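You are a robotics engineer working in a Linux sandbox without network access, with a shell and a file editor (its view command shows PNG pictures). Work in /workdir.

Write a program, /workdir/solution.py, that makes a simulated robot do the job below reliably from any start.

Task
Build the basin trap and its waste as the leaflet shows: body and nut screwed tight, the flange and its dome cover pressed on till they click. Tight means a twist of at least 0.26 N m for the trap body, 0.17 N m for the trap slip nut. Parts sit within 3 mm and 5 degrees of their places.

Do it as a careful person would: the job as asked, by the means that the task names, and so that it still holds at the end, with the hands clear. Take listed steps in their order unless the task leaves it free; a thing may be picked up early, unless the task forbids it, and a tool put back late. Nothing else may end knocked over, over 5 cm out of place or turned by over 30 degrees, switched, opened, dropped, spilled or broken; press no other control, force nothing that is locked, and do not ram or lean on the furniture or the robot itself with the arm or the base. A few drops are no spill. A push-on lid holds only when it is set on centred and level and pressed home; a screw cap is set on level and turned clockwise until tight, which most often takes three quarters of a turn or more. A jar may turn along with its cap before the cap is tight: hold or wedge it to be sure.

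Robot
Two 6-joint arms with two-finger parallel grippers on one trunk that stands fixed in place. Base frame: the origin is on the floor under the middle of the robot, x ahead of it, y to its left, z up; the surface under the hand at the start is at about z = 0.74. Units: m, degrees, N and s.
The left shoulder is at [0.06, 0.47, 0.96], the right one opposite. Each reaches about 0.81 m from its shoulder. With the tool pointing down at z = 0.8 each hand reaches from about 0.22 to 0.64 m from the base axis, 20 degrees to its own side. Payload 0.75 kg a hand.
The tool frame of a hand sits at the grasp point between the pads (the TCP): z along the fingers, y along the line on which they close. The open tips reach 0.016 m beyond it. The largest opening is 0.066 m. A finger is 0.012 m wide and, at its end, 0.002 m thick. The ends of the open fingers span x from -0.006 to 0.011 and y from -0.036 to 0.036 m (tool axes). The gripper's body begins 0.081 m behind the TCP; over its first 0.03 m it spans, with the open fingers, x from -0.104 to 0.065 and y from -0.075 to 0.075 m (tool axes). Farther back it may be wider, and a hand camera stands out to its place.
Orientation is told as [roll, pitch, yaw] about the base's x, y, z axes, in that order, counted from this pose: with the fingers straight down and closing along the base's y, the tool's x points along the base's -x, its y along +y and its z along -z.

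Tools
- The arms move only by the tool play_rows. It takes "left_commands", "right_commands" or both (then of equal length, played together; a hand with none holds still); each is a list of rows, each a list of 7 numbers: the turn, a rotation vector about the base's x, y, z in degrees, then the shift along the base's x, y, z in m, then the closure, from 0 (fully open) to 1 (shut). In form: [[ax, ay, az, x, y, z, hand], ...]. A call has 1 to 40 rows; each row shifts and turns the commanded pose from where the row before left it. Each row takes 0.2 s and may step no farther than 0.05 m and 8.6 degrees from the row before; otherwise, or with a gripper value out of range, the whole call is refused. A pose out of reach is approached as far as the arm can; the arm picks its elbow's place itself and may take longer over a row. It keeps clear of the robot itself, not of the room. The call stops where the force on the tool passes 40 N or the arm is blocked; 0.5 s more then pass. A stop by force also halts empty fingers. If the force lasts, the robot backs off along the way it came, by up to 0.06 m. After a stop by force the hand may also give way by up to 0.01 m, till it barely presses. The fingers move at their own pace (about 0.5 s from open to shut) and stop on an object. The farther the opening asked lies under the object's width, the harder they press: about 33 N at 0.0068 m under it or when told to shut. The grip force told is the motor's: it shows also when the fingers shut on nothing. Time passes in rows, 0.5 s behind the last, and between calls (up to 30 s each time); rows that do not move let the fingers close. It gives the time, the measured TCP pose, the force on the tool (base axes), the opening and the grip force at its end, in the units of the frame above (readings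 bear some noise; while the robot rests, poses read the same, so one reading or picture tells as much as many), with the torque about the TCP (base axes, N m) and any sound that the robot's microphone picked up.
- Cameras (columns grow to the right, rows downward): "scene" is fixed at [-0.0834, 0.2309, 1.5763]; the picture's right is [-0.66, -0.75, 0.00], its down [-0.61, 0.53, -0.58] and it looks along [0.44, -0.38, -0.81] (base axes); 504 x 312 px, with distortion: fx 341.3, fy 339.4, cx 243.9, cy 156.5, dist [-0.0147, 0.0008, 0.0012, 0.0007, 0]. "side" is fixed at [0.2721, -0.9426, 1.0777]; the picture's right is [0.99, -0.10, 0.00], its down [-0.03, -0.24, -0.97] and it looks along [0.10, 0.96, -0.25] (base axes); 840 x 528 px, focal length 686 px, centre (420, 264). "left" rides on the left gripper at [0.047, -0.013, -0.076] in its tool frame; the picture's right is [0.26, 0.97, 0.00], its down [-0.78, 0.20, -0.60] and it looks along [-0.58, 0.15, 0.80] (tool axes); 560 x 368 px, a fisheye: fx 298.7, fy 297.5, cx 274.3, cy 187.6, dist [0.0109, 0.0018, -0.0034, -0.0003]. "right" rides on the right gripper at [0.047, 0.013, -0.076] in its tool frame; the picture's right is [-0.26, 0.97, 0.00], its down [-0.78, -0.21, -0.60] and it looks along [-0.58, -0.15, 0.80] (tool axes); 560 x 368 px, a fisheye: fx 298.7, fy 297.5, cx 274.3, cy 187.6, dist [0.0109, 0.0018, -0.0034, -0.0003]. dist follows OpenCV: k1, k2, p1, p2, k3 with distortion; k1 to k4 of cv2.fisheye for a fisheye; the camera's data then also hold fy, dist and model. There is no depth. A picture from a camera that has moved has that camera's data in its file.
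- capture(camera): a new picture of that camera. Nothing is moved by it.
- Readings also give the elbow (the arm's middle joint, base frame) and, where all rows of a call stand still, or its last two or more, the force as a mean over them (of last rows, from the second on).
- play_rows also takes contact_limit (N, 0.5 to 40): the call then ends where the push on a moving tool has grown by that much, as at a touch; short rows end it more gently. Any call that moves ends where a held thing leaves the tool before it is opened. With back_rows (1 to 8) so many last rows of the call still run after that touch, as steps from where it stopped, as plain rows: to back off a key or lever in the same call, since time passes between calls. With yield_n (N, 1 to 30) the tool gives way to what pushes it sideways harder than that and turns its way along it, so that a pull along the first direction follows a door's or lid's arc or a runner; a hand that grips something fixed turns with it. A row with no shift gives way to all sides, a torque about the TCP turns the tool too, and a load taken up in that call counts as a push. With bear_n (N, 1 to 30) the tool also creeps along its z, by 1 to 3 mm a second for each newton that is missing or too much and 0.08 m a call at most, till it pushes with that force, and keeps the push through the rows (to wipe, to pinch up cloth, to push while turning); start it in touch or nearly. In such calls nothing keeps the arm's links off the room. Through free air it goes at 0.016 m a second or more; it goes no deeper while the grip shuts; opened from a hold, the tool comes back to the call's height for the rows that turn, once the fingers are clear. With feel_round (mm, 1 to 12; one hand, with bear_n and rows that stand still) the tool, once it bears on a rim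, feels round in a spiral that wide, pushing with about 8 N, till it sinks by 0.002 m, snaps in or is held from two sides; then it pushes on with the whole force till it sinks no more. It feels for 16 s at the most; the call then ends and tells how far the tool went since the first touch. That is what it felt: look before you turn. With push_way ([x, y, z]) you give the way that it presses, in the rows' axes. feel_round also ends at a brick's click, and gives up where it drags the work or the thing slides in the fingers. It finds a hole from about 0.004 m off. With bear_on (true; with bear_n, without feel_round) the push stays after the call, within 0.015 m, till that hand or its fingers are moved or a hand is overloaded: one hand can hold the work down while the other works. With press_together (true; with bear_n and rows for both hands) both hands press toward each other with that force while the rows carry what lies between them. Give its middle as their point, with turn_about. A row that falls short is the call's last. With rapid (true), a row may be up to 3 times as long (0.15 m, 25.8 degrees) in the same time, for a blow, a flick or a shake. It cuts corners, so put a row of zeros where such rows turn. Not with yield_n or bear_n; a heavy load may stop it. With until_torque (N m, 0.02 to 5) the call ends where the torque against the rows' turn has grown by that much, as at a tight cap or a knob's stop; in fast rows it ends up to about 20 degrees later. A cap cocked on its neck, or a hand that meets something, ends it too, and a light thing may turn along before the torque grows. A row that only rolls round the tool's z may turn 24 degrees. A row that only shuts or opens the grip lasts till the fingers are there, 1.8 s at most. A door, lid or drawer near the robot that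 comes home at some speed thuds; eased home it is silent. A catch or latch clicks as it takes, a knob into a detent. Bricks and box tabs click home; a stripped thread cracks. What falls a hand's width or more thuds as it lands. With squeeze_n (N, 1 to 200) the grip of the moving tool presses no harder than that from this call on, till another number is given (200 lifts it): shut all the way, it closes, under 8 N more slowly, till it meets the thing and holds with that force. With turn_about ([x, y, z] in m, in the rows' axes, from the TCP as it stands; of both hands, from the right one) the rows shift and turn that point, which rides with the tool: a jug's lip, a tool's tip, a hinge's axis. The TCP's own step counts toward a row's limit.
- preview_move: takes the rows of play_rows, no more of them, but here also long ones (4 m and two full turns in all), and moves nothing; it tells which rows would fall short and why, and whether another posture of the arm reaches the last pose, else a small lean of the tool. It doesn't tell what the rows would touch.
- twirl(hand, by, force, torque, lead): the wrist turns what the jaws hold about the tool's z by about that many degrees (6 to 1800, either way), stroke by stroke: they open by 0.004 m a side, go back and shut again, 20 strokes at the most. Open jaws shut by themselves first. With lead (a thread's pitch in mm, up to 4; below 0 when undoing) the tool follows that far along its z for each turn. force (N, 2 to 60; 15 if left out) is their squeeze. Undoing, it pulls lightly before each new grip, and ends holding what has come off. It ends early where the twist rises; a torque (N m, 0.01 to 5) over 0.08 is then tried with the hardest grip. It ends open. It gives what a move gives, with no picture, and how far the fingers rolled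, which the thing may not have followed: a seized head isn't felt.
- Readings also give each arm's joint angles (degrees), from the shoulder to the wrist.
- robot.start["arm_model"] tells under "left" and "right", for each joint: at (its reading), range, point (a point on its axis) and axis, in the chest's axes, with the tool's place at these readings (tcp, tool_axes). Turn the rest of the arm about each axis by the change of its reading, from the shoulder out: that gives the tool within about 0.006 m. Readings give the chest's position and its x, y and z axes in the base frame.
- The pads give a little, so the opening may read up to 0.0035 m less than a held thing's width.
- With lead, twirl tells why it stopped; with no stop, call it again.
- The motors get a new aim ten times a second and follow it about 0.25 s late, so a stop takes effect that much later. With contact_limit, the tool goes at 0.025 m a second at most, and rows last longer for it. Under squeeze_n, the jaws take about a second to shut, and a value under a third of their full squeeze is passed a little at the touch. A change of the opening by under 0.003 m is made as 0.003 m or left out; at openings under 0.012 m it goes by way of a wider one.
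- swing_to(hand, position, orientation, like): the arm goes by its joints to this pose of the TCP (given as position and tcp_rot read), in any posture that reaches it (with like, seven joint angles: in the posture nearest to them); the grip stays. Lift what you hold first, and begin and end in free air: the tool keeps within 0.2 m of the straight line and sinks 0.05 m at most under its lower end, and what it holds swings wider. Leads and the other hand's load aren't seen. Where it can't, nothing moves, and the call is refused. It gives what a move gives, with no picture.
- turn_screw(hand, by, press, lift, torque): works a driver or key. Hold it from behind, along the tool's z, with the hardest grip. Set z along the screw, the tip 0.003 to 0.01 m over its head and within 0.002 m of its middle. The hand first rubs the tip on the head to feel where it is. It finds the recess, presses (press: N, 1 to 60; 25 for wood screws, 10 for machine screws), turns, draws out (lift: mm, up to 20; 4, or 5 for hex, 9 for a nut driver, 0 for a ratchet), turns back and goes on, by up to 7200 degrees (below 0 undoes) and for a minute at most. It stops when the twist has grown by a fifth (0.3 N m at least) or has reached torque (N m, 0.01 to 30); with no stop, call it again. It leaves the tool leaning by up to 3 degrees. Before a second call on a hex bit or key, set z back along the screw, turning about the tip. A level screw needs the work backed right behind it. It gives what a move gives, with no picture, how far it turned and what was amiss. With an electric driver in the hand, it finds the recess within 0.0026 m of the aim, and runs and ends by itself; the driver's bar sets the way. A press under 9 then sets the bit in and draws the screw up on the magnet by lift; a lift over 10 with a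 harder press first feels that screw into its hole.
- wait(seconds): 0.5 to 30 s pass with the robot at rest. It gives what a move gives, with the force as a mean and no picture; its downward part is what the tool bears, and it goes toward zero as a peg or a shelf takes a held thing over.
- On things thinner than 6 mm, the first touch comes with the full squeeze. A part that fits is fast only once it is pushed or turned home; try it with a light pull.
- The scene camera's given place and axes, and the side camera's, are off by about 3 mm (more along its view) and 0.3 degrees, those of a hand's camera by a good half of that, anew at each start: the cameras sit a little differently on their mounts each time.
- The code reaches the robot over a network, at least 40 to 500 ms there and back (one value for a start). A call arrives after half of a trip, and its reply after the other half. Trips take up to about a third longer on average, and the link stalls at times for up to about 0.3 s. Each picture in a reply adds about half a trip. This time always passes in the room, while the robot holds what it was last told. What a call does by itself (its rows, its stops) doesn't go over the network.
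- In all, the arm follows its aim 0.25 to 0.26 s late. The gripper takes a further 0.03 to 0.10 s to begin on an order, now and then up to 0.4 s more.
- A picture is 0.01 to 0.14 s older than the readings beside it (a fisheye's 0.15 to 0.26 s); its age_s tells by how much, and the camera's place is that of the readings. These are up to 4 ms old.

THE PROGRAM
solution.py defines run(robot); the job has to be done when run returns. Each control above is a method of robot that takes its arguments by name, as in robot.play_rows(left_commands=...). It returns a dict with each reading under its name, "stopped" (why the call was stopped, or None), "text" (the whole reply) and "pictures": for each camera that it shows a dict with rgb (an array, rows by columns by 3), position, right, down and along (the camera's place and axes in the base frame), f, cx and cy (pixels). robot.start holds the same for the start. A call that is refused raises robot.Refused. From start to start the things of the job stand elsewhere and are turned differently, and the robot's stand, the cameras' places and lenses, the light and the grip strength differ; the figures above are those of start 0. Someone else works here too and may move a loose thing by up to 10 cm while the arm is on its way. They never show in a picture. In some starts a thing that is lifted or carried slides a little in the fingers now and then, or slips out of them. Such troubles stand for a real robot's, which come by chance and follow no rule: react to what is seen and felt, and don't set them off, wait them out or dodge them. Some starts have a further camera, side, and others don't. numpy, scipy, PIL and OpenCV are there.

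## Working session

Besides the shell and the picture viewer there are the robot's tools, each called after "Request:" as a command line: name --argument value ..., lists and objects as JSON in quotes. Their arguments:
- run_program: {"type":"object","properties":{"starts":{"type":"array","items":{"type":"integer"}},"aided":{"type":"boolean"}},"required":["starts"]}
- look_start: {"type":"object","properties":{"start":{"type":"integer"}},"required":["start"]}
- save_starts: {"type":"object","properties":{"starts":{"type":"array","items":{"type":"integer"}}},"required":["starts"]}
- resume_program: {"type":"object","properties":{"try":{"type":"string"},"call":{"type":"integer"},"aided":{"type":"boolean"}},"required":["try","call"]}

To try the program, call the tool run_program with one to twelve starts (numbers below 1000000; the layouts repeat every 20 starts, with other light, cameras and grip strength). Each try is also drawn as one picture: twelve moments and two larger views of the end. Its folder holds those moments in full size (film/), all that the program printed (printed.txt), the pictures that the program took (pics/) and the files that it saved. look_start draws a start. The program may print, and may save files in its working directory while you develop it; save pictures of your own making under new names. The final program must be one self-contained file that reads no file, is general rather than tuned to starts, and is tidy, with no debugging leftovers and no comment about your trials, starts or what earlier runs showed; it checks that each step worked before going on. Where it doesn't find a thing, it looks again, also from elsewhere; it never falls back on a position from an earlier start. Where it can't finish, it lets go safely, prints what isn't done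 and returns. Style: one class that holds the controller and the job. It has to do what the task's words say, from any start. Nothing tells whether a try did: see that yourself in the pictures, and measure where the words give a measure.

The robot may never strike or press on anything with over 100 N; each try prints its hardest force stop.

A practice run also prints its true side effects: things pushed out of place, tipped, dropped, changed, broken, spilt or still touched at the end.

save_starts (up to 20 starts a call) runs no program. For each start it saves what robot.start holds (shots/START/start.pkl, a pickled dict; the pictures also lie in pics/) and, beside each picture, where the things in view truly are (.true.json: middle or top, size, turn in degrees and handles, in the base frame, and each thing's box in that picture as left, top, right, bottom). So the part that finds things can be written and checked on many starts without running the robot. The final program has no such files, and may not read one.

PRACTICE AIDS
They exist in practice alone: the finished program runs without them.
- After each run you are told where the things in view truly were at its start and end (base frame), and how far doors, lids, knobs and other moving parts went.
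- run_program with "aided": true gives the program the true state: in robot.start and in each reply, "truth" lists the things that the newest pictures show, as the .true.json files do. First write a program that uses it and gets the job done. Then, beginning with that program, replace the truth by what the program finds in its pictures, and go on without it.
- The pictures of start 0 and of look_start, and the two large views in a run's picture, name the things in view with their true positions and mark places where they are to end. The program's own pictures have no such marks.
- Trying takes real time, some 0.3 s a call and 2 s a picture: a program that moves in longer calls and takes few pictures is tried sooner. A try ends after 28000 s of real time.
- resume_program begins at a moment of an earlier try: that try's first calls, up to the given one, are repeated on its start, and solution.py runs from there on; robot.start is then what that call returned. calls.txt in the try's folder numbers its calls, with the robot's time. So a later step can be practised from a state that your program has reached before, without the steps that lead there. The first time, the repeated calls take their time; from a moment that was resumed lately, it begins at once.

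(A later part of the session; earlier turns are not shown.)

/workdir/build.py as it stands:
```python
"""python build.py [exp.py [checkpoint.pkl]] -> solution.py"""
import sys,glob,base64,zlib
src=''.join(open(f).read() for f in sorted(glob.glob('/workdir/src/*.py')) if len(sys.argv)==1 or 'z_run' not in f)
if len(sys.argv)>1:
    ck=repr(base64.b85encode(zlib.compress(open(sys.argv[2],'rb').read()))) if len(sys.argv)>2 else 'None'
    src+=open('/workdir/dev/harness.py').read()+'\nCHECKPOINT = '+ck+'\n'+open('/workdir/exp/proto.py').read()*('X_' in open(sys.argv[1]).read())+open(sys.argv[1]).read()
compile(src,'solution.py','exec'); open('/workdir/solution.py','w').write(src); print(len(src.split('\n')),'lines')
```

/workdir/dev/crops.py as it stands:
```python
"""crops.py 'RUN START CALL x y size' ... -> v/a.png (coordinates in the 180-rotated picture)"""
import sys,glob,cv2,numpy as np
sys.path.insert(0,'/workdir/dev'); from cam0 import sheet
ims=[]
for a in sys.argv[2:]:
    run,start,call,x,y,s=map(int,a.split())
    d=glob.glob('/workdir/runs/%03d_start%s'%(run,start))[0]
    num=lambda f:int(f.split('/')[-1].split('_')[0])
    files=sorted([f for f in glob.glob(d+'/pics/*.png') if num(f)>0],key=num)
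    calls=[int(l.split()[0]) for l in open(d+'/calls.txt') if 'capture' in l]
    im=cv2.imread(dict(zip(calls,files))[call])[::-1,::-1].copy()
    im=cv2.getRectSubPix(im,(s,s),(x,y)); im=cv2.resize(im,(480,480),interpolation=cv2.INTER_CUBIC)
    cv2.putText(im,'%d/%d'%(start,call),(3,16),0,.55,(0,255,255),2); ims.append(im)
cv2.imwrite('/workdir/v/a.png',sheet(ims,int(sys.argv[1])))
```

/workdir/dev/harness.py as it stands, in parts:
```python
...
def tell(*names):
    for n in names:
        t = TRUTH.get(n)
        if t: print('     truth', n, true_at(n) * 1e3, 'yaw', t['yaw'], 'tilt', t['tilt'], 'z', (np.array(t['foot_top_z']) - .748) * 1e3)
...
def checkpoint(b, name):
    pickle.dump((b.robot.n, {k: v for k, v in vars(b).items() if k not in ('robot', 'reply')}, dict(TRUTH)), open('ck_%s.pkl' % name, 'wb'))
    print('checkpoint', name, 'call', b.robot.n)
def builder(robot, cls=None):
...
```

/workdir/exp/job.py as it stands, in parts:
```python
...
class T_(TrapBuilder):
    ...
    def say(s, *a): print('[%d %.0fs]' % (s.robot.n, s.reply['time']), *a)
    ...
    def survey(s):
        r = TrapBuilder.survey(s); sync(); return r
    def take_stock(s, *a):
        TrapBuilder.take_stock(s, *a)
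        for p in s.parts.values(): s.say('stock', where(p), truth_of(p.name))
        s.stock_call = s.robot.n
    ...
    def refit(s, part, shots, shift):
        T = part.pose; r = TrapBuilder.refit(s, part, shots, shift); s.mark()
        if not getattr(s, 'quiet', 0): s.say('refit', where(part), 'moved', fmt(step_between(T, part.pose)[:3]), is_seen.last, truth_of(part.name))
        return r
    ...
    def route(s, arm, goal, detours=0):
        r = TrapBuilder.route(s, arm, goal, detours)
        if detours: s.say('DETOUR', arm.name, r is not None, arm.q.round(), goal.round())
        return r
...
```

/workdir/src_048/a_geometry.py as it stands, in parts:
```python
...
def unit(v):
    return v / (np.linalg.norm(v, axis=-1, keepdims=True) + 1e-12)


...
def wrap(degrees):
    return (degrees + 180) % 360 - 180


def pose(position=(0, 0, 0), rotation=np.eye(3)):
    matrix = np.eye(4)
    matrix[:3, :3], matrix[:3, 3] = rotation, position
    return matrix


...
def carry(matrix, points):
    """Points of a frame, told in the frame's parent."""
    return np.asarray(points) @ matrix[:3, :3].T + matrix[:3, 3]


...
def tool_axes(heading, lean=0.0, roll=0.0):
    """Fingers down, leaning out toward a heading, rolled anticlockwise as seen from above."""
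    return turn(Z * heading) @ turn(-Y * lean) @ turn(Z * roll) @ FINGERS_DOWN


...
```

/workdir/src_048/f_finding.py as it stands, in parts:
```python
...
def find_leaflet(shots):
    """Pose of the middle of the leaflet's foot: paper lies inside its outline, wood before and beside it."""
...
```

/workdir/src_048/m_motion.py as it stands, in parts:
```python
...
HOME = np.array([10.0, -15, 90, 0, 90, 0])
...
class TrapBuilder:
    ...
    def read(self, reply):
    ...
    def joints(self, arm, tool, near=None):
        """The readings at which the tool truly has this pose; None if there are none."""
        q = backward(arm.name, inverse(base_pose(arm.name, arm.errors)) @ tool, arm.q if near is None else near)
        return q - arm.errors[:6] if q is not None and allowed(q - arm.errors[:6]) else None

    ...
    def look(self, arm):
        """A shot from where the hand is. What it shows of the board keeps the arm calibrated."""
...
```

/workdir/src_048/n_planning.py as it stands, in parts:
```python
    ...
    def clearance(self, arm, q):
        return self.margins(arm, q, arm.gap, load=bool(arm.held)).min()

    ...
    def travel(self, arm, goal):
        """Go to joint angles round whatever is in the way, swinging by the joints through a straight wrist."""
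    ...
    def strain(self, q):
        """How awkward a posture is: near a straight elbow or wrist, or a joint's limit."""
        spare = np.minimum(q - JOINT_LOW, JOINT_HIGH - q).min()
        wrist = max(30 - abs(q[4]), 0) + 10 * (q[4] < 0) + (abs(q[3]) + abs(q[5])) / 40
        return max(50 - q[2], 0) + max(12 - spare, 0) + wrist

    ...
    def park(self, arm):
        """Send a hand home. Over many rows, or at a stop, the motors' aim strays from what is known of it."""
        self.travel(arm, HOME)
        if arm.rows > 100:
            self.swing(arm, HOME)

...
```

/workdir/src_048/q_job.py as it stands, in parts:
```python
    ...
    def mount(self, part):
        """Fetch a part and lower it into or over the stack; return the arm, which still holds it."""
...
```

View /workdir/v/a.png

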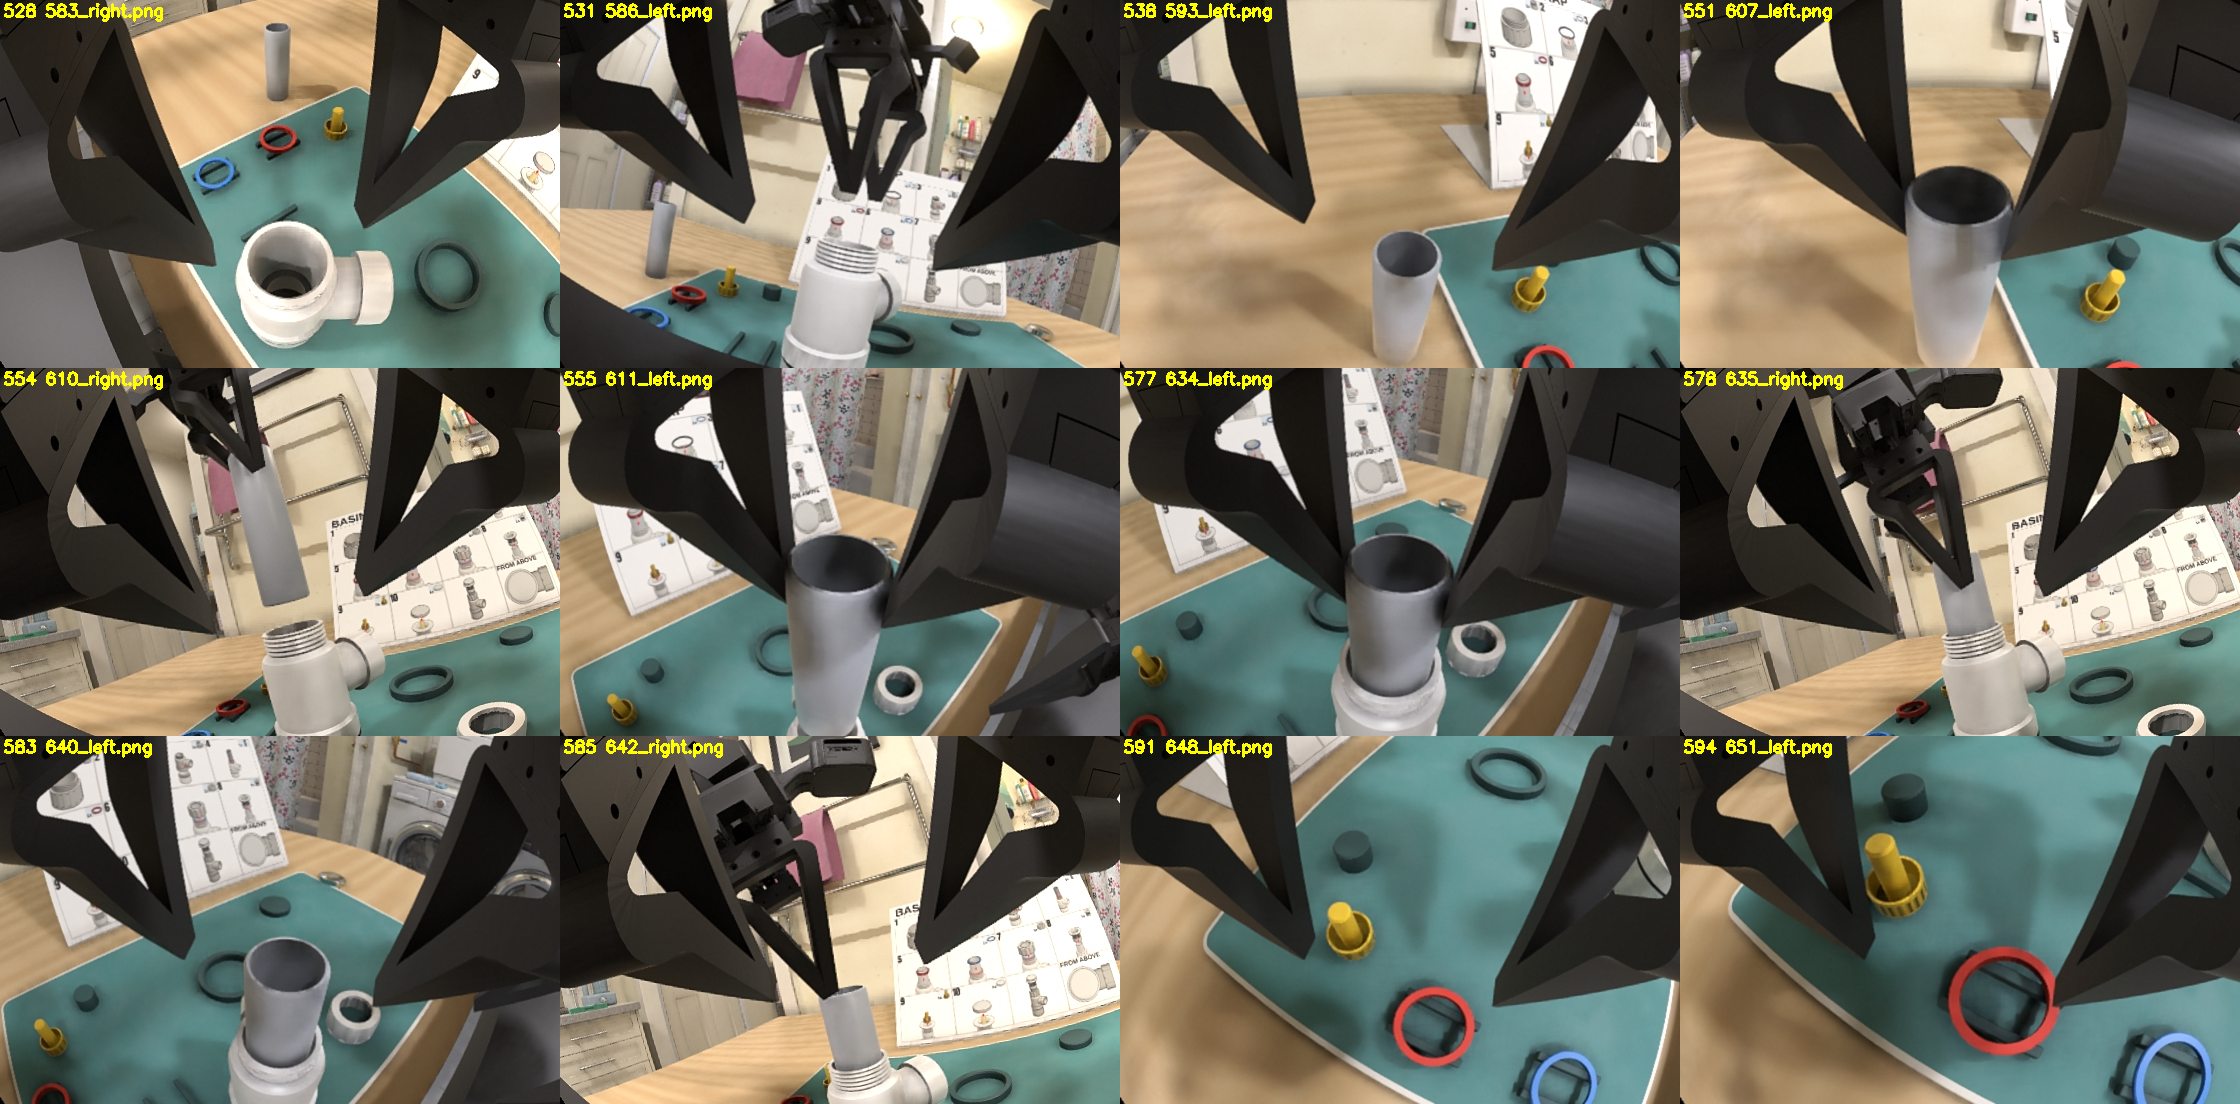

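```bash
cd /workdir && python dev/crops.py 4 "49 232 551 280 205 130" "49 232 583 287 235 120" "49 232 585 286 265 70" "49 229 474 298 222 70" "49 229 471 280 205 130" "49 229 465 281 245 120" "49 229 457 288 235 110" "49 232 554 285 222 70"
```

```text
(no output)
```

View /workdir/v/a.png

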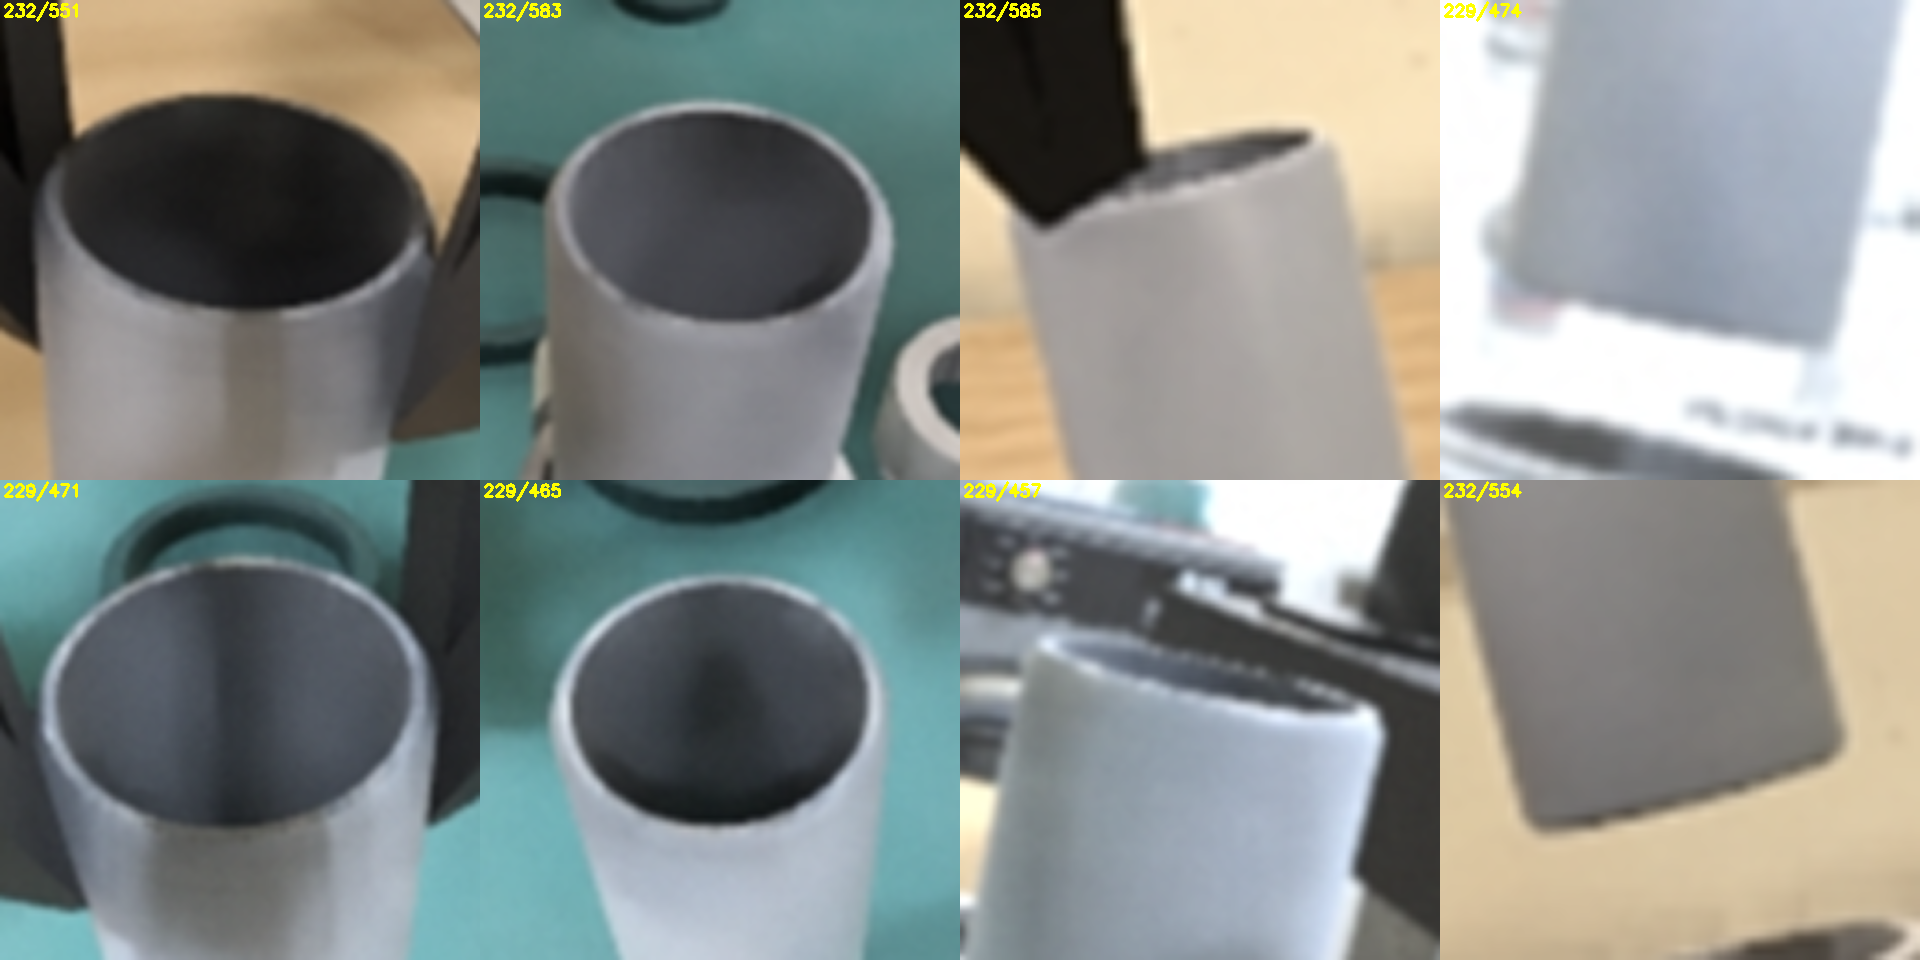

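```bash
cd /workdir && cat dev/harness.py exp/pull.py src/a_geometry.py src/b_pictures.py
```

```text
# ================================================================== dev harness (never in the final file)
import resource, pickle, time, base64, zlib, traceback
np.set_printoptions(precision=2, suppress=True, linewidth=220)
KEYS = {'bowl': 'bowl', 'seal': 'seal', 'pipe': 'pipe', 'washer': 'washer', 'slip ring': 'ring', 'basket': 'basket', 'body': 'body',
        'nut': 'nut', 'flange': 'flange', 'dome': 'dome', 'teal work board': 'board', 'leaflet': 'leaflet'}
LOG = []
TRUTH = {}
def note_truth(r):
    for t in r.get('truth') or []:
        for k, n in KEYS.items():
            if k in t['name'] and (n != 'leaflet') == ('leaflet' not in t['name']): TRUTH[n] = t
class Spy:
    def __init__(s, robot, n=0):
        s._r = robot; s.start = robot.start; s.n = n; note_truth(robot.start)
        LOG.append(('start', {}, {}, n))
    def __getattr__(s, name):
        f = getattr(s._r, name)
        if name == 'Refused': return f
        def call(**kw):
            r = f(**kw); s.n += 1; note_truth(r)
            LOG.append((name, kw, {k: v for k, v in r.items() if k not in ('pictures', 'truth') and (k != 'text' or name != 'capture')}, s.n))
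            if name == 'capture': s.png = cv2.imencode('.png', r['pictures'][kw['camera']]['rgb'])[1]
            else:
                snd = [l for l in r.get('text', '').split('\n') if any(w in l.lower() for w in ('sound', 'click', 'thud', 'heard', 'crack'))]
                if snd: print('   [%d] SOUND' % s.n, snd)
            return r
        return call
def board_frame():
    b = TRUTH['board']; return pose([*b['centre'][:2], 0.748], turn(Z * (b['yaw'] + 90)))
def true_at(n): return carry(inverse(board_frame()), TRUTH[n]['centre'])
def tell(*names):
    for n in names:
        t = TRUTH.get(n)
        if t: print('     truth', n, true_at(n) * 1e3, 'yaw', t['yaw'], 'tilt', t['tilt'], 'z', (np.array(t['foot_top_z']) - .748) * 1e3)
SHOTS = []
RECENT = []
def keep(shot, tag='', png=None):
    shot.slim = dict(hand=shot.hand, q=shot.q, gap=shot.gap, lens=shot.lens, image=png, tag=tag, truth=dict(TRUTH)); SHOTS.append(shot.slim)
    RECENT.append(shot); sync(); del RECENT[:-14]
    if len(SHOTS) > 14: del RECENT[:-2]
    return shot
def sync():
    for sh in RECENT: sh.slim.update(tool=sh.tool, camera=sh.camera, balance=getattr(sh, 'balance', None))
def dump():
    sync(); pickle.dump(SHOTS, open('shots.pkl', 'wb')); pickle.dump(LOG, open('log.pkl', 'wb'))
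def checkpoint(b, name):
    pickle.dump((b.robot.n, {k: v for k, v in vars(b).items() if k not in ('robot', 'reply')}, dict(TRUTH)), open('ck_%s.pkl' % name, 'wb'))
    print('checkpoint', name, 'call', b.robot.n)
def builder(robot, cls=None):
    cls = cls or TrapBuilder
    if CHECKPOINT is None: return cls(Spy(robot))
    n, state, truth = pickle.loads(zlib.decompress(base64.b85decode(CHECKPOINT)))
    TRUTH.update(truth); b = cls.__new__(cls); vars(b).update(offered=None, lifter=None, tightness={}); vars(b).update(state); vars(b).setdefault('known', dict(b.parts)); b.robot = Spy(robot, n); [vars(p).update(how=RECIPES.get(p.name)) for p in b.parts.values()]; [vars(a).setdefault('rows', 0) for a in b.arms]
    if 'left_position' in robot.start: b.read(robot.start)
    if vars(b).pop('rehome', 0):
        print('home off', [(a.q - HOME).round() for a in b.arms]); [b.swing(a, HOME) for a in b.arms]
    return b
def run(robot):
    t = time.process_time()
    try: experiment(robot)
    except (Exception, KeyboardInterrupt): print(traceback.format_exc()[-1500:]); print(' ' * 1900); print(traceback.format_exc()[-100:])
    dump(); print('cpu', round(time.process_time() - t, 1), 'MB', resource.getrusage(resource.RUSAGE_SELF).ru_maxrss // 1024, 'calls', len(LOG), 'pictures', sum(l[0] == 'capture' for l in LOG))
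# traced full job
def fmt(v): return np.round(np.asarray(v) * 1e3, 1).tolist()
def where(p): return '%s at %s tilt %.1f' % (p.name, fmt(p.pose[:3, 3]), angle(p.pose[:3, 2], Z))
def truth_of(n):
    t = TRUTH.get(n)
    return ' | true mid %s tilt %s z %s' % (np.round(true_at(n) * 1e3).tolist(), t['tilt'], np.round((np.array(t['foot_top_z']) - .748) * 1e3).tolist()) if t and 'board' in TRUTH else ''
_is_seen = is_seen
def is_seen(part, shots, others):
    r = _is_seen(part, shots, others); is_seen.last = (round(float(agreement(part, shots, others)), 3), bool(r)); return r
class T_(TrapBuilder):
    tag = ''
    def say(s, *a): print('[%d %.0fs]' % (s.robot.n, s.reply['time']), *a)
    def mark(s):
        sync()
        for sh in SHOTS[-2:]:
            if s.robot.n - sh['n'] < 3: sh['drawn'] = {n: p.pose.copy() for n, p in s.parts.items()}
    def snap(s, arm):
        sh = TrapBuilder.snap(s, arm); keep(sh, str(s.step), s.robot.png); sh.slim.update(n=s.robot.n, drawn={n: p.pose.copy() for n, p in s.parts.items()}); return sh
    def survey(s):
        r = TrapBuilder.survey(s); sync(); return r
    def take_stock(s, *a):
        TrapBuilder.take_stock(s, *a)
        for p in s.parts.values(): s.say('stock', where(p), truth_of(p.name))
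        s.stock_call = s.robot.n
    def find_loose_parts(s, shots):
        s.quiet = True; r = TrapBuilder.find_loose_parts(s, shots); s.quiet = False; s.say('doubts', fmt(r), 'found', len(s.parts)); return r
    def build_in(s, name):
        s.tries = getattr(s, 'tries', 0) + 1; checkpoint(s, '%02d_%s' % (s.tries, name)); s.say('=== STEP', name); TrapBuilder.build_in(s, name)
    def choose_site(s):
        r = TrapBuilder.choose_site(s); s.say('site', fmt(r), 'reach', s.reaches(r[None]).ravel(), 'in way', [p.name for p in s.in_the_way(r)]); return r
    def plan(s, part, places, *a):
        t = time.process_time(); r = TrapBuilder.plan(s, part, places, *a)
        s.say('plan', part.name, len(places), 'places ->', r and (r.arm.name, 'slant %.0f' % angle(r.grasp[:3, 2], -Z), 'lean %.0f' % angle(r.tool[:3, 2], -Z), 'cost %.0f' % r.cost, r.near[0].round().tolist()), 'cpu %.1f' % (time.process_time() - t)); return r
    def refit(s, part, shots, shift):
        T = part.pose; r = TrapBuilder.refit(s, part, shots, shift); s.mark()
        if not getattr(s, 'quiet', 0): s.say('refit', where(part), 'moved', fmt(step_between(T, part.pose)[:3]), is_seen.last, truth_of(part.name))
        return r
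    def close_on(s, arm, part):
        try: TrapBuilder.close_on(s, arm, part)
        finally: s.say('closed gap', fmt(arm.gap))
    def check_hold(s, arm, shot):
        H = arm.hold; TrapBuilder.check_hold(s, arm, shot); s.mark(); d = step_between(H, arm.hold)
        s.say('hold', arm.held.name, 'change', fmt(d[:3]), d[3:].round(1), 'agree %.2f' % agreement(arm.held, [shot], []), 'gap', fmt(arm.gap))
    def bring(s, arm, *a):
        r = TrapBuilder.bring(s, arm, *a); s.say('brought to', fmt(r[:3, 3]), 'q', arm.q.round()); return r
    def find_stack(s, shots, *a):
        T = s.stack[0].pose; r = TrapBuilder.find_stack(s, shots, *a); s.mark(); s.stack_note = 'stack moved %s agree %.2f' % (fmt((s.stack[0].pose - T)[:2, 3]), r); return r
    def sight(s, arm):
        TrapBuilder.sight(s, arm); s.mark(); p = arm.held; b = s.parts[RECIPES[s.step].onto]
        s.say('sight: off axis', fmt(p.pose[:2, 3] - s.on_axis(p.pose[2, 3])[:2]), 'z', fmt(p.pose[2, 3]), 'tilt', np.degrees(p.pose[:2, 2]).round(1), 'base tilt', np.degrees(b.pose[:2, 2]).round(1), s.stack_note)
    def settle(s, arm, goal, within=.0005, tries=5):
        n = s.robot.n; r = TrapBuilder.settle(s, arm, goal, within, tries)
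        if within < .0008: s.say('  settled', fmt(step_between(goal, s.tool(arm))[:3]), 'in', s.robot.n - n)
        return r
    def lower(s, arm, goal, most, *a):
        n = s.robot.n; s.pushed = 0
        try: TrapBuilder.lower(s, arm, goal, most, *a)
        finally: s.say('  lowered: left', fmt(step_between(goal, s.tool(arm))[:3]), 'in', s.robot.n - n, 'push', s.pushed, 'F', s.reply[arm.name + '_ft_force'])
    def steer(s, arm, path, free=True, push=np.zeros(3)):
        s.pushed = -push[2]; TrapBuilder.steer(s, arm, path, free, push)
        if hasattr(s, 'turning'): s.turning.append('%d:%.2f/%.1f/z%.1f' % (-push[2], s.reply[arm.name + '_torque'][2], abs(arm.aim[5] - arm.q[5]), s.tool(arm)[2, 3] * 1e3))
    def stroke(s, arm, part):
        s.turning = []; q = arm.q[5]
        try: return TrapBuilder.stroke(s, arm, part)
        finally: s.say('stroke', arm.name, 'q5 %.0f..%.0f' % (q, arm.q[5]), ' '.join(s.turning)); del s.turning
    def take_hold(s, part):
        checkpoint(s, 'hold%d' % s.robot.n); r = TrapBuilder.take_hold(s, part); s.mark(); s.say('regrip', where(part), s.stack_note, truth_of(part.name)); return r
    def lift_stack(s, arm, h):
        TrapBuilder.lift_stack(s, arm, h); s.say('lifted', where(s.stack[0]), 'gap', fmt(arm.gap))
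    def brace(s, arm):
        TrapBuilder.brace(s, arm); h = s.other(arm); s.say('braced', h.name, h.q.round(), 'lean %.0f' % angle(s.tool(h)[:3, 2], -Z), s.stack_note, truth_of('bowl'), 'F', s.reply[arm.name + '_ft_force'], s.reply[h.name + '_ft_force'])
    def twist(s, arm, n):
        r = TrapBuilder.twist(s, arm, n); s.twists.append('%.0f:%.2f/%.1f%s' % (arm.q[5], r, abs(arm.aim[5] - arm.q[5]), '*' * (n > 1))); return r
    def tighten(s, arm, part):
        s.twists = []
        try: return TrapBuilder.tighten(s, arm, part)
        finally: s.say('tighten', arm.name, len(s.twists), 'run %.2f' % np.median([float(t.split(':')[1].split('/')[0]) for t in s.twists] or [0]), ' '.join(s.twists[-24:]))
    def inspect(s, arm, part):
        try: r = TrapBuilder.inspect(s, arm, part)
        finally: s.mark(); s.say('inspect', where(part), is_seen.last, s.stack_note, truth_of(part.name))
        s.say('  proud', fmt(r)); return r
    def view(s, arm, *w):
        r = TrapBuilder.view(s, arm, *w)
        if not r: s.say('no viewpoint', arm.name, fmt(w[0]))
        return r
    def dip(s, arm, point, target, depth):
        n = s.robot.n; TrapBuilder.dip(s, arm, point, target, depth); s.say('  dipped in', s.robot.n - n, 'off', fmt(carry(s.tool(arm), point) - target), 'F', s.reply[arm.name + '_ft_force'])
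    def route(s, arm, goal, detours=0):
        r = TrapBuilder.route(s, arm, goal, detours)
        if detours: s.say('DETOUR', arm.name, r is not None, arm.q.round(), goal.round())
        return r
    def swing(s, arm, q):
        a = arm.q; TrapBuilder.swing(s, arm, q)
        if s.leaflet is not None and (np.abs(q - HOME).max() > 0 or np.abs(a - q).max() > 2 or np.abs(arm.q - q).max() > 2): s.say('swing', arm.name, a.round(), q.round(), 'off', (arm.q - q).round(1))
    def work(s):
        s.setbacks = getattr(s, 'setbacks', -1) + 1
        if s.setbacks > MAX_SETBACKS: raise KeyboardInterrupt('too many setbacks')
        try:
            if s.resumed: s.resumed = False; return s.carry_on()
            s.from_work = 1; checkpoint(s, 'work%d' % s.setbacks); s.from_work = 0; return TrapBuilder.work(s)
        except Exception as e:
            if not isinstance(e, Setback): print('ERROR', traceback.format_exc()[-1500:])
            s.say('SETBACK', e, [f.name for f in traceback.extract_tb(e.__traceback__) if f.name not in ('steer', 'play')][-7:]); raise
MAX_SETBACKS = 6

def experiment(robot):
    b = builder(robot, T_); b.take_stock()
    f = b.parts['flange']; b.say('on stack', f is b.stack[-1], where(f))
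    b.stack = [p for p in b.stack if p is not f]
    tell('bowl', 'pipe', 'flange')
    take = b.plan(f, [(0, place) for place in all_round(f.pose[:3, 3])], 20, 0.03); arm = take.arm
    b.travel(arm, take.near[1]); b.set_grip(arm, FULL_GAP); b.inspect(arm, f)
    b.settle(arm, backed(f.pose @ take.grasp, 0.012), MM, 2); b.settle(arm, f.pose @ take.grasp, 0.7 * MM, 4); b.close_on(arm, f)
    for k in range(4):
        b.go(arm, shifted(b.tool(arm), Z * 0.003), free=False); b.look(b.other(arm)); b.say('F', b.reply[arm.name + '_ft_force']); tell('bowl', 'pipe', 'flange')
    b.lower(arm, shifted(b.tool(arm), -Z * 0.014), 24); b.look(b.other(arm)); tell('bowl', 'pipe', 'flange')
"""Builds the basin trap and its waste in the order of the leaflet.

Lengths are in metres and angles in degrees unless a comment says otherwise. Poses are 4 x 4 matrices,
told from the middle of the work board's top. Each arm is calibrated against the outline of that board,
and each part is located by fitting its shape to the hand cameras' pictures.
"""
from collections import Counter
from contextlib import suppress
from itertools import groupby, product
from types import SimpleNamespace

import cv2
import numpy as np
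from scipy.linalg import block_diag
from scipy.spatial import cKDTree
from scipy.spatial.transform import Rotation

MM = 0.001
X, Y, Z = np.eye(3)
HANDS = ("left", "right")


# ------------------------------------------------------------------ poses

def unit(v):
    return v / (np.linalg.norm(v, axis=-1, keepdims=True) + 1e-12)


def turn(vector):
    """Rotation matrix of a rotation vector."""
    return cv2.Rodrigues(np.radians(np.array(vector, float)))[0]


def turn_of(matrix):
    """Rotation vector of a rotation matrix."""
    return np.degrees(Rotation.from_matrix(matrix[:3, :3]).as_rotvec())


def turn_onto(a, b):
    """The smallest rotation that takes direction a to direction b."""
    axis = np.cross(a, b)
    return turn(unit(axis if axis.any() else np.cross(a, [0.6, 0.8, 0.0])) * angle(a, b))


def angle(a, b):
    return float(np.degrees(np.arccos(np.clip(unit(a) @ unit(b), -1, 1))))


def bearing(v):
    return float(np.degrees(np.arctan2(v[1], v[0])))


def wrap(degrees):
    return (degrees + 180) % 360 - 180


def pose(position=(0, 0, 0), rotation=np.eye(3)):
    matrix = np.eye(4)
    matrix[:3, :3], matrix[:3, 3] = rotation, position
    return matrix


def inverse(matrix):
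    return pose(-matrix[:3, 3] @ matrix[:3, :3], matrix[:3, :3].T)


def carry(matrix, points):
    """Points of a frame, told in the frame's parent."""
    return np.asarray(points) @ matrix[:3, :3].T + matrix[:3, 3]


def shifted(matrix, shift):
    return pose(matrix[:3, 3] + shift, matrix[:3, :3])


def turned(matrix, rotation, centre):
    return pose(centre + rotation @ (matrix[:3, 3] - centre), rotation @ matrix[:3, :3])


def nudged(matrix, step):
    """The pose moved by six numbers: a shift, then a turn about its origin."""
    return pose(matrix[:3, 3] + step[:3], turn(step[3:]) @ matrix[:3, :3])


def step_between(a, b):
    return np.r_[b[:3, 3] - a[:3, 3], turn_of(b[:3, :3] @ a[:3, :3].T)]


def slopes(function, x, steps):
    """Value and numeric Jacobian of a function."""
    value = function(x)
    return value, np.stack([(function(x + d) - value) / d.sum() for d in np.diag(steps)], -1)


# ------------------------------------------------------------------ arm kinematics

SHOULDER = {"left": np.array([0.06, 0.47, 0.96]), "right": np.array([0.06, -0.47, 0.96])}
MIRROR = {"left": -1, "right": 1}
UPPER_ARM, FOREARM, HAND_LENGTH = np.array([0.06, 0.0, 0.3]), 0.3, 0.1997
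JOINT_LOW = np.array([-175, -104, 20, -172, -102, -172])
JOINT_HIGH = np.array([175, 68, 175, 172, 123, 172])
# Within this many degrees of straight, rows may flip the wrist over.
STRAIGHT_WRIST = 10
STIFFNESS = np.array([170, 255, 400, 58, 123, 15])  # N m per radian
FINGERS_DOWN = np.diag([-1.0, 1.0, -1.0])
WRIST_TO_TOOL = np.array([[0.0, 0, 1], [0, 1, 0], [-1, 0, 0]])


def forearm_axes(hand, q):
    return turn(Z * MIRROR[hand] * q[0]) @ turn(Y * (q[1] + q[2] - 90))


def elbow_at(hand, q):
    return SHOULDER[hand] + turn(Z * MIRROR[hand] * q[0]) @ turn(Y * q[1]) @ UPPER_ARM


def forward(hand, q):
    """Tool pose at the joint angles q."""
    side, forearm = MIRROR[hand], forearm_axes(hand, q)
    wrist = forearm @ turn(X * side * q[3]) @ turn(Y * q[4]) @ turn(X * side * q[5])
    position = elbow_at(hand, q) + forearm[:, 0] * FOREARM + wrist[:, 0] * HAND_LENGTH
    return pose(position, wrist @ WRIST_TO_TOOL)


def backward(hand, tool, near):
    """Joint angles for a tool pose, with the wrist nearest to that of near; None if too far."""
    side, upper = MIRROR[hand], np.linalg.norm(UPPER_ARM)
    wrist = tool[:3, 3] - tool[:3, 2] * HAND_LENGTH - SHOULDER[hand]
    span = np.linalg.norm(wrist)
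    if not 0.1 < span < upper + FOREARM:
        return None
    raised = np.arccos((upper**2 + span**2 - FOREARM**2) / (2 * upper * span))
    bent = np.arccos((span**2 - upper**2 - FOREARM**2) / (2 * upper * FOREARM))
    crank = np.arctan2(UPPER_ARM[0], UPPER_ARM[2])
    arm = np.degrees([side * np.arctan2(wrist[1], wrist[0]),
                      np.arccos(wrist[2] / span) - raised - crank, bent + crank])
    m = forearm_axes(hand, arm).T @ tool[:3, :3] @ WRIST_TO_TOOL.T
    options = [np.r_[arm, np.degrees([side * np.arctan2(s * m[1, 0], -s * m[2, 0]),
                                      s * np.arccos(np.clip(m[0, 0], -1, 1)),
                                      side * np.arctan2(s * m[0, 1], s * m[0, 2])])]
               for s in (1, -1)]
    return min(options, key=lambda q: np.abs(q - near)[3:5].sum())


def allowed(q):
    return (JOINT_LOW < q).all() and (q < JOINT_HIGH).all() and abs(q[4]) > STRAIGHT_WRIST


def tool_axes(heading, lean=0.0, roll=0.0):
    """Fingers down, leaning out toward a heading, rolled anticlockwise as seen from above."""
    return turn(Z * heading) @ turn(-Y * lean) @ turn(Z * roll) @ FINGERS_DOWN


def jacobian(hand, q):
    """How the tool shifts and turns for one degree of each joint."""
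    tool = forward(hand, q)
    return slopes(lambda at: step_between(tool, forward(hand, at)), q, [0.01] * 6)[1]


def sharpened(hand, q, tool):
    """Joint readings, made to agree with the finer reading of the tool's pose."""
    weights = np.array([2000] * 3 + [2.5] * 3)
    slope = jacobian(hand, q) * weights[:, None]
    return q + np.linalg.solve(slope.T @ slope + np.eye(6), slope.T @ (step_between(forward(hand, q), tool) * weights))


def strain_for(hand, q, force):
    """How far the motors must aim past q for the tool to push with a force."""
    return np.degrees(np.degrees(jacobian(hand, q)[:3]).T @ force / STIFFNESS)


def leverage(hand, q):
    """How hard the arm's weight bears on each joint, against a usual working posture."""
    tool = forward(hand, q)
    places = [elbow_at(hand, q), tool[:3, 3] - tool[:3, 2] * HAND_LENGTH, tool[:3, 3]]
    out = (places - SHOULDER[hand]) @ turn(Z * MIRROR[hand] * q[0])[:, 0]
    return np.array([1, out.sum() / 1.1, (out - out[0]).sum() / 0.6, 1, 1, 1])


# ------------------------------------------------------------------ pictures

def bulge(lens, theta):
    """The fisheye's stretch at an angle (in radians) from its axis."""
    return np.polyval([*lens.dist[::-1], 1], theta**2)


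def project(shot, points):
    """Pixels at which a shot shows the points."""
    seen = (points - shot.camera[:3, 3]) @ shot.camera[:3, :3]
    off = np.hypot(seen[..., 0], seen[..., 1]) + 1e-12
    theta = np.arctan2(off, seen[..., 2])
    stretch = theta * bulge(shot.lens, np.minimum(theta, 1.4)) / off
    return seen[..., :2] * stretch[..., None] * shot.lens.focus + shot.lens.centre


def rays(lens, pixels):
    """Directions of pixels in the camera's axes."""
    flat = (pixels - lens.centre) / lens.focus
    theta = off = np.linalg.norm(flat, axis=-1, keepdims=True) + 1e-12
    for _ in range(4):
        theta = off / bulge(lens, theta)
    return np.concatenate([flat * np.sin(theta) / off, np.cos(theta)], -1)


def on_level(camera, directions, height=0.0):
    """Where rays of a camera meet a level plane."""
    ways = directions @ camera[:3, :3].T
    return camera[:3, 3] + ways * (height - camera[2, 3]) / np.minimum(ways[..., 2:], -1e-3)


def sample(image, pixels):
    """Values of an image at a table of pixels; zero outside it."""
    return cv2.remap(image, pixels.astype(np.float32), None, cv2.INTER_LINEAR)


def peak(rows):
    """Place and height of the highest value of each row."""
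    at = np.clip(rows.argmax(1), 1, rows.shape[1] - 2)
    before, top, after = (rows[np.arange(len(rows)), at + k] for k in (-1, 0, 1))
    return at + np.clip(0.5 * (before - after) / (before - 2 * top + after - 1e-9), -1, 1), top


def is_teal(image):
    red, green, blue = np.moveaxis(image, -1, 0)
    return (green - red > 0.15 * green + 2) & (green > 35) & (abs(blue - green) < 0.28 * green)


def is_wood(image):
    red, green, blue = np.moveaxis(image, -1, 0)
    return (red > green - 8) & (red - blue > 0.12 * red + 2) & (red > 60)


def board_outline(shot):
    """Rays to the line where the board's teal meets its white rim, and to one pixel outside it."""
    teal = cv2.morphologyEx(is_teal(shot.image).astype(np.uint8), cv2.MORPH_OPEN, np.ones((3, 3)))
    contours = cv2.findContours(teal, cv2.RETR_EXTERNAL, cv2.CHAIN_APPROX_NONE)[0]
    contours = [c[:, 0].astype(float) for c in contours if cv2.contourArea(c) > 400]
    if not contours:
        return np.zeros((2, 0, 3))
    pixels = np.vstack(contours)[::5]
    along = unit(np.vstack([np.roll(c, -6, 0) - np.roll(c, 6, 0) for c in contours]))[::5]
    outward = along[:, ::-1] * [-1, 1]
    reach = np.linalg.norm(on_level(shot.camera, rays(shot.lens, pixels)) - shot.camera[:3, 3], axis=1)
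    past_rim = np.outer(shot.lens.focus[0] / reach, [0.012, 0.018, 0.024])
    beyond = sample(shot.image, pixels[:, None] + past_rim[..., None] * outward[:, None])
    red = sample(shot.image, pixels[:, None] + np.arange(-4, 4.1, 0.5)[:, None] * outward[:, None])[..., 0]
    at, rise = peak(red[:, 2:] - red[:, :-2])
    pixels += (at / 2 - 3.5)[:, None] * outward
    good = (rise > 12) & is_wood(beyond).any(1) & (red.min(1) > 0)
    return rays(shot.lens, np.stack([pixels, pixels + outward])[:, good])
```

```bash
cd /workdir && python - <<'EOF'
s=open('exp/job.py').read()
s=s[:s.index('def experiment')]+'''
def experiment(robot):
    b = builder(robot, T_)
    shots = b.survey(); b.leaflet = find_leaflet(shots); b.take_stock(shots); checkpoint(b, 'stock')
    p = b.parts['pipe']; arm = b.arms[0]; tell('pipe'); print(p.pose)
    for end in (0, p.height):
        target = carry(p.pose, Z * end); opts = []
        sight = arm.mount[:3, :3] @ unit(np.array([0, -0.2, 1]))
        for yaw, lean, d in product(range(0, 360, 15), range(-30, 61, 10), (0.09, 0.1, 0.11, 0.12)):
            axes = tool_axes(yaw, lean)
            if abs((axes @ sight) @ p.pose[:3, 2]) > 0.15: continue
            q = b.joints(arm, pose(target - axes @ (arm.mount[:3, 3] + sight * d), axes), HOME)
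            if q is not None and b.clearance(arm, q) > 0.006: opts.append((d, b.strain(q), yaw, lean, q))
        opts.sort(key=lambda o: o[0] * 1000 + o[1] / 3); used = []
        for d, _, yaw, lean, q in opts:
            if len(used) < 4 and all(abs(wrap(yaw - y)) > 40 for y in used) and b.route(arm, q):
                used.append(yaw); b.travel(arm, q); sh = b.look(arm); b.refit(p, [sh], 3); b.say('end', end, d, yaw, lean)
    b.park(arm)
'''
open('exp/ends.py','w').write(s)
EOF
python build.py exp/ends.py
```

```text
2385 lines
```

Request:
run_program --starts '[9]' --aided true

```text
start 9: the program ran to its end; ended at 204 s after 69 calls; force stops 0; side effects: none; picture: runs/054_start9/film.png
truly, at the start (base frame, m): trap bowl middle [0.414, -0.083, 0.773], turned 151.0 degrees; large trap seal middle [0.347, 0.092, 0.757], turned -87.0 degrees; trap inlet pipe middle [0.63, 0.261, 0.755], turned 114.0 degrees; trap cone washer middle [0.406, 0.191, 0.758], turned -87.0 degrees; trap slip ring middle [0.327, 0.186, 0.756], turned -87.0 degrees; hair catcher basket middle [0.54, 0.047, 0.767], turned -60.0 degrees; trap body middle [0.502, -0.187, 0.776], turned 15.0 degrees; trap slip nut middle [0.308, -0.268, 0.76], turned -61.0 degrees; basin waste flange middle [0.56, -0.271, 0.771], turned 14.0 degrees; waste dome cover middle [0.439, -0.302, 0.755], turned -2.0 degrees; teal work board middle [0.429, -0.033, 0.753], turned -87.0 degrees
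truly, at the end (base frame, m): trap bowl middle [0.414, -0.083, 0.773], turned 151.0 degrees; large trap seal middle [0.347, 0.092, 0.757], turned -87.0 degrees; trap inlet pipe middle [0.63, 0.261, 0.755], turned 114.0 degrees; trap cone washer middle [0.406, 0.191, 0.758], turned -87.0 degrees; trap slip ring middle [0.327, 0.186, 0.756], turned -87.0 degrees; hair catcher basket middle [0.54, 0.047, 0.767], turned -60.0 degrees; trap body middle [0.502, -0.187, 0.776], turned 15.0 degrees; trap slip nut middle [0.308, -0.268, 0.76], turned -61.0 degrees; basin waste flange middle [0.56, -0.271, 0.771], turned 14.0 degrees; waste dome cover middle [0.439, -0.302, 0.755], turned -2.0 degrees
[56 147s] doubts [] found 10
[56 147s] stock washer at [-9.9, 225.6, 7.2] tilt 0.0  | true mid [-11.0, 225.0, 10.0] tilt 0 z [7.0, 14.0]
[56 147s] stock ring at [-90.1, 225.6, 7.1] tilt 0.0  | true mid [-90.0, 224.0, 8.0] tilt 0 z [7.0, 10.0]
[56 147s] stock body at [42.5, -121.2, 31.4] tilt 95.1  | true mid [65.0, -158.0, 28.0] tilt 94 z [-7.0, 63.0]
[56 147s] stock bowl at [-17.0, -49.2, 0.0] tilt 0.0  | true mid [-18.0, -49.0, 25.0] tilt 0 z [0.0, 50.0]
[56 147s] stock nut at [-133.9, -228.7, 0.1] tilt 0.0  | true mid [-133.0, -228.0, 12.0] tilt 0 z [0.0, 24.0]
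[56 147s] stock pipe at [265.5, 302.7, 8.7] tilt 90.4  | true mid [216.0, 283.0, 7.0] tilt 90 z [-12.0, 27.0]
[56 147s] stock basket at [115.6, 73.7, 0.0] tilt 0.0  | true mid [115.0, 74.0, 19.0] tilt 0 z [0.0, 38.0]
[56 147s] stock seal at [-75.2, 130.7, 6.9] tilt 0.0  | true mid [-75.0, 129.0, 9.0] tilt 0 z [7.0, 11.0]
[56 147s] stock flange at [118.2, -245.2, -0.0] tilt 0.0  | true mid [118.0, -245.0, 23.0] tilt 0 z [0.0, 46.0]
[56 147s] stock dome at [-4.7, -267.6, -0.3] tilt 17.2  | true mid [-4.0, -269.0, 7.0] tilt 17 z [-9.0, 22.0]
checkpoint stock call 56
     truth pipe [216.11 283.08   7.  ] yaw 114.0 tilt 90 z [-12.  27.]
[[ 0.36 -0.01 -0.93  0.27]
 [-0.93 -0.   -0.36  0.3 ]
 [ 0.    1.   -0.01  0.01]
 [ 0.    0.    0.    1.  ]]
[58 170s] refit pipe at [265.2, 302.3, 9.1] tilt 90.4 moved [-0.2, -0.4, 0.4] (0.21, True)  | true mid [216.0, 283.0, 7.0] tilt 90 z [-12.0, 27.0]
[58 170s] end 0 0.1 180 -30
[60 174s] refit pipe at [265.6, 302.0, 8.2] tilt 89.9 moved [0.3, -0.3, -0.9] (0.266, True)  | true mid [216.0, 283.0, 7.0] tilt 90 z [-12.0, 27.0]
[60 174s] end 0.105 0.1 225 -20
[62 178s] refit pipe at [265.5, 302.0, 8.3] tilt 89.8 moved [-0.0, 0.0, 0.1] (0.205, True)  | true mid [216.0, 283.0, 7.0] tilt 90 z [-12.0, 27.0]
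[62 178s] end 0.105 0.11 180 -20
[65 190s] refit pipe at [265.8, 302.0, 8.8] tilt 90.0 moved [0.3, -0.0, 0.5] (0.228, True)  | true mid [216.0, 283.0, 7.0] tilt 90 z [-12.0, 27.0]
[65 190s] end 0.105 0.11 60 -10
[67 196s] refit pipe at [265.4, 302.6, 8.2] tilt 89.9 moved [-0.5, 0.5, -0.6] (0.254, True)  | true mid [216.0, 283.0, 7.0] tilt 90 z [-12.0, 27.0]
[67 196s] end 0.105 0.12 135 -30
cpu 22.9 MB 444 calls 70 pictures 29
```

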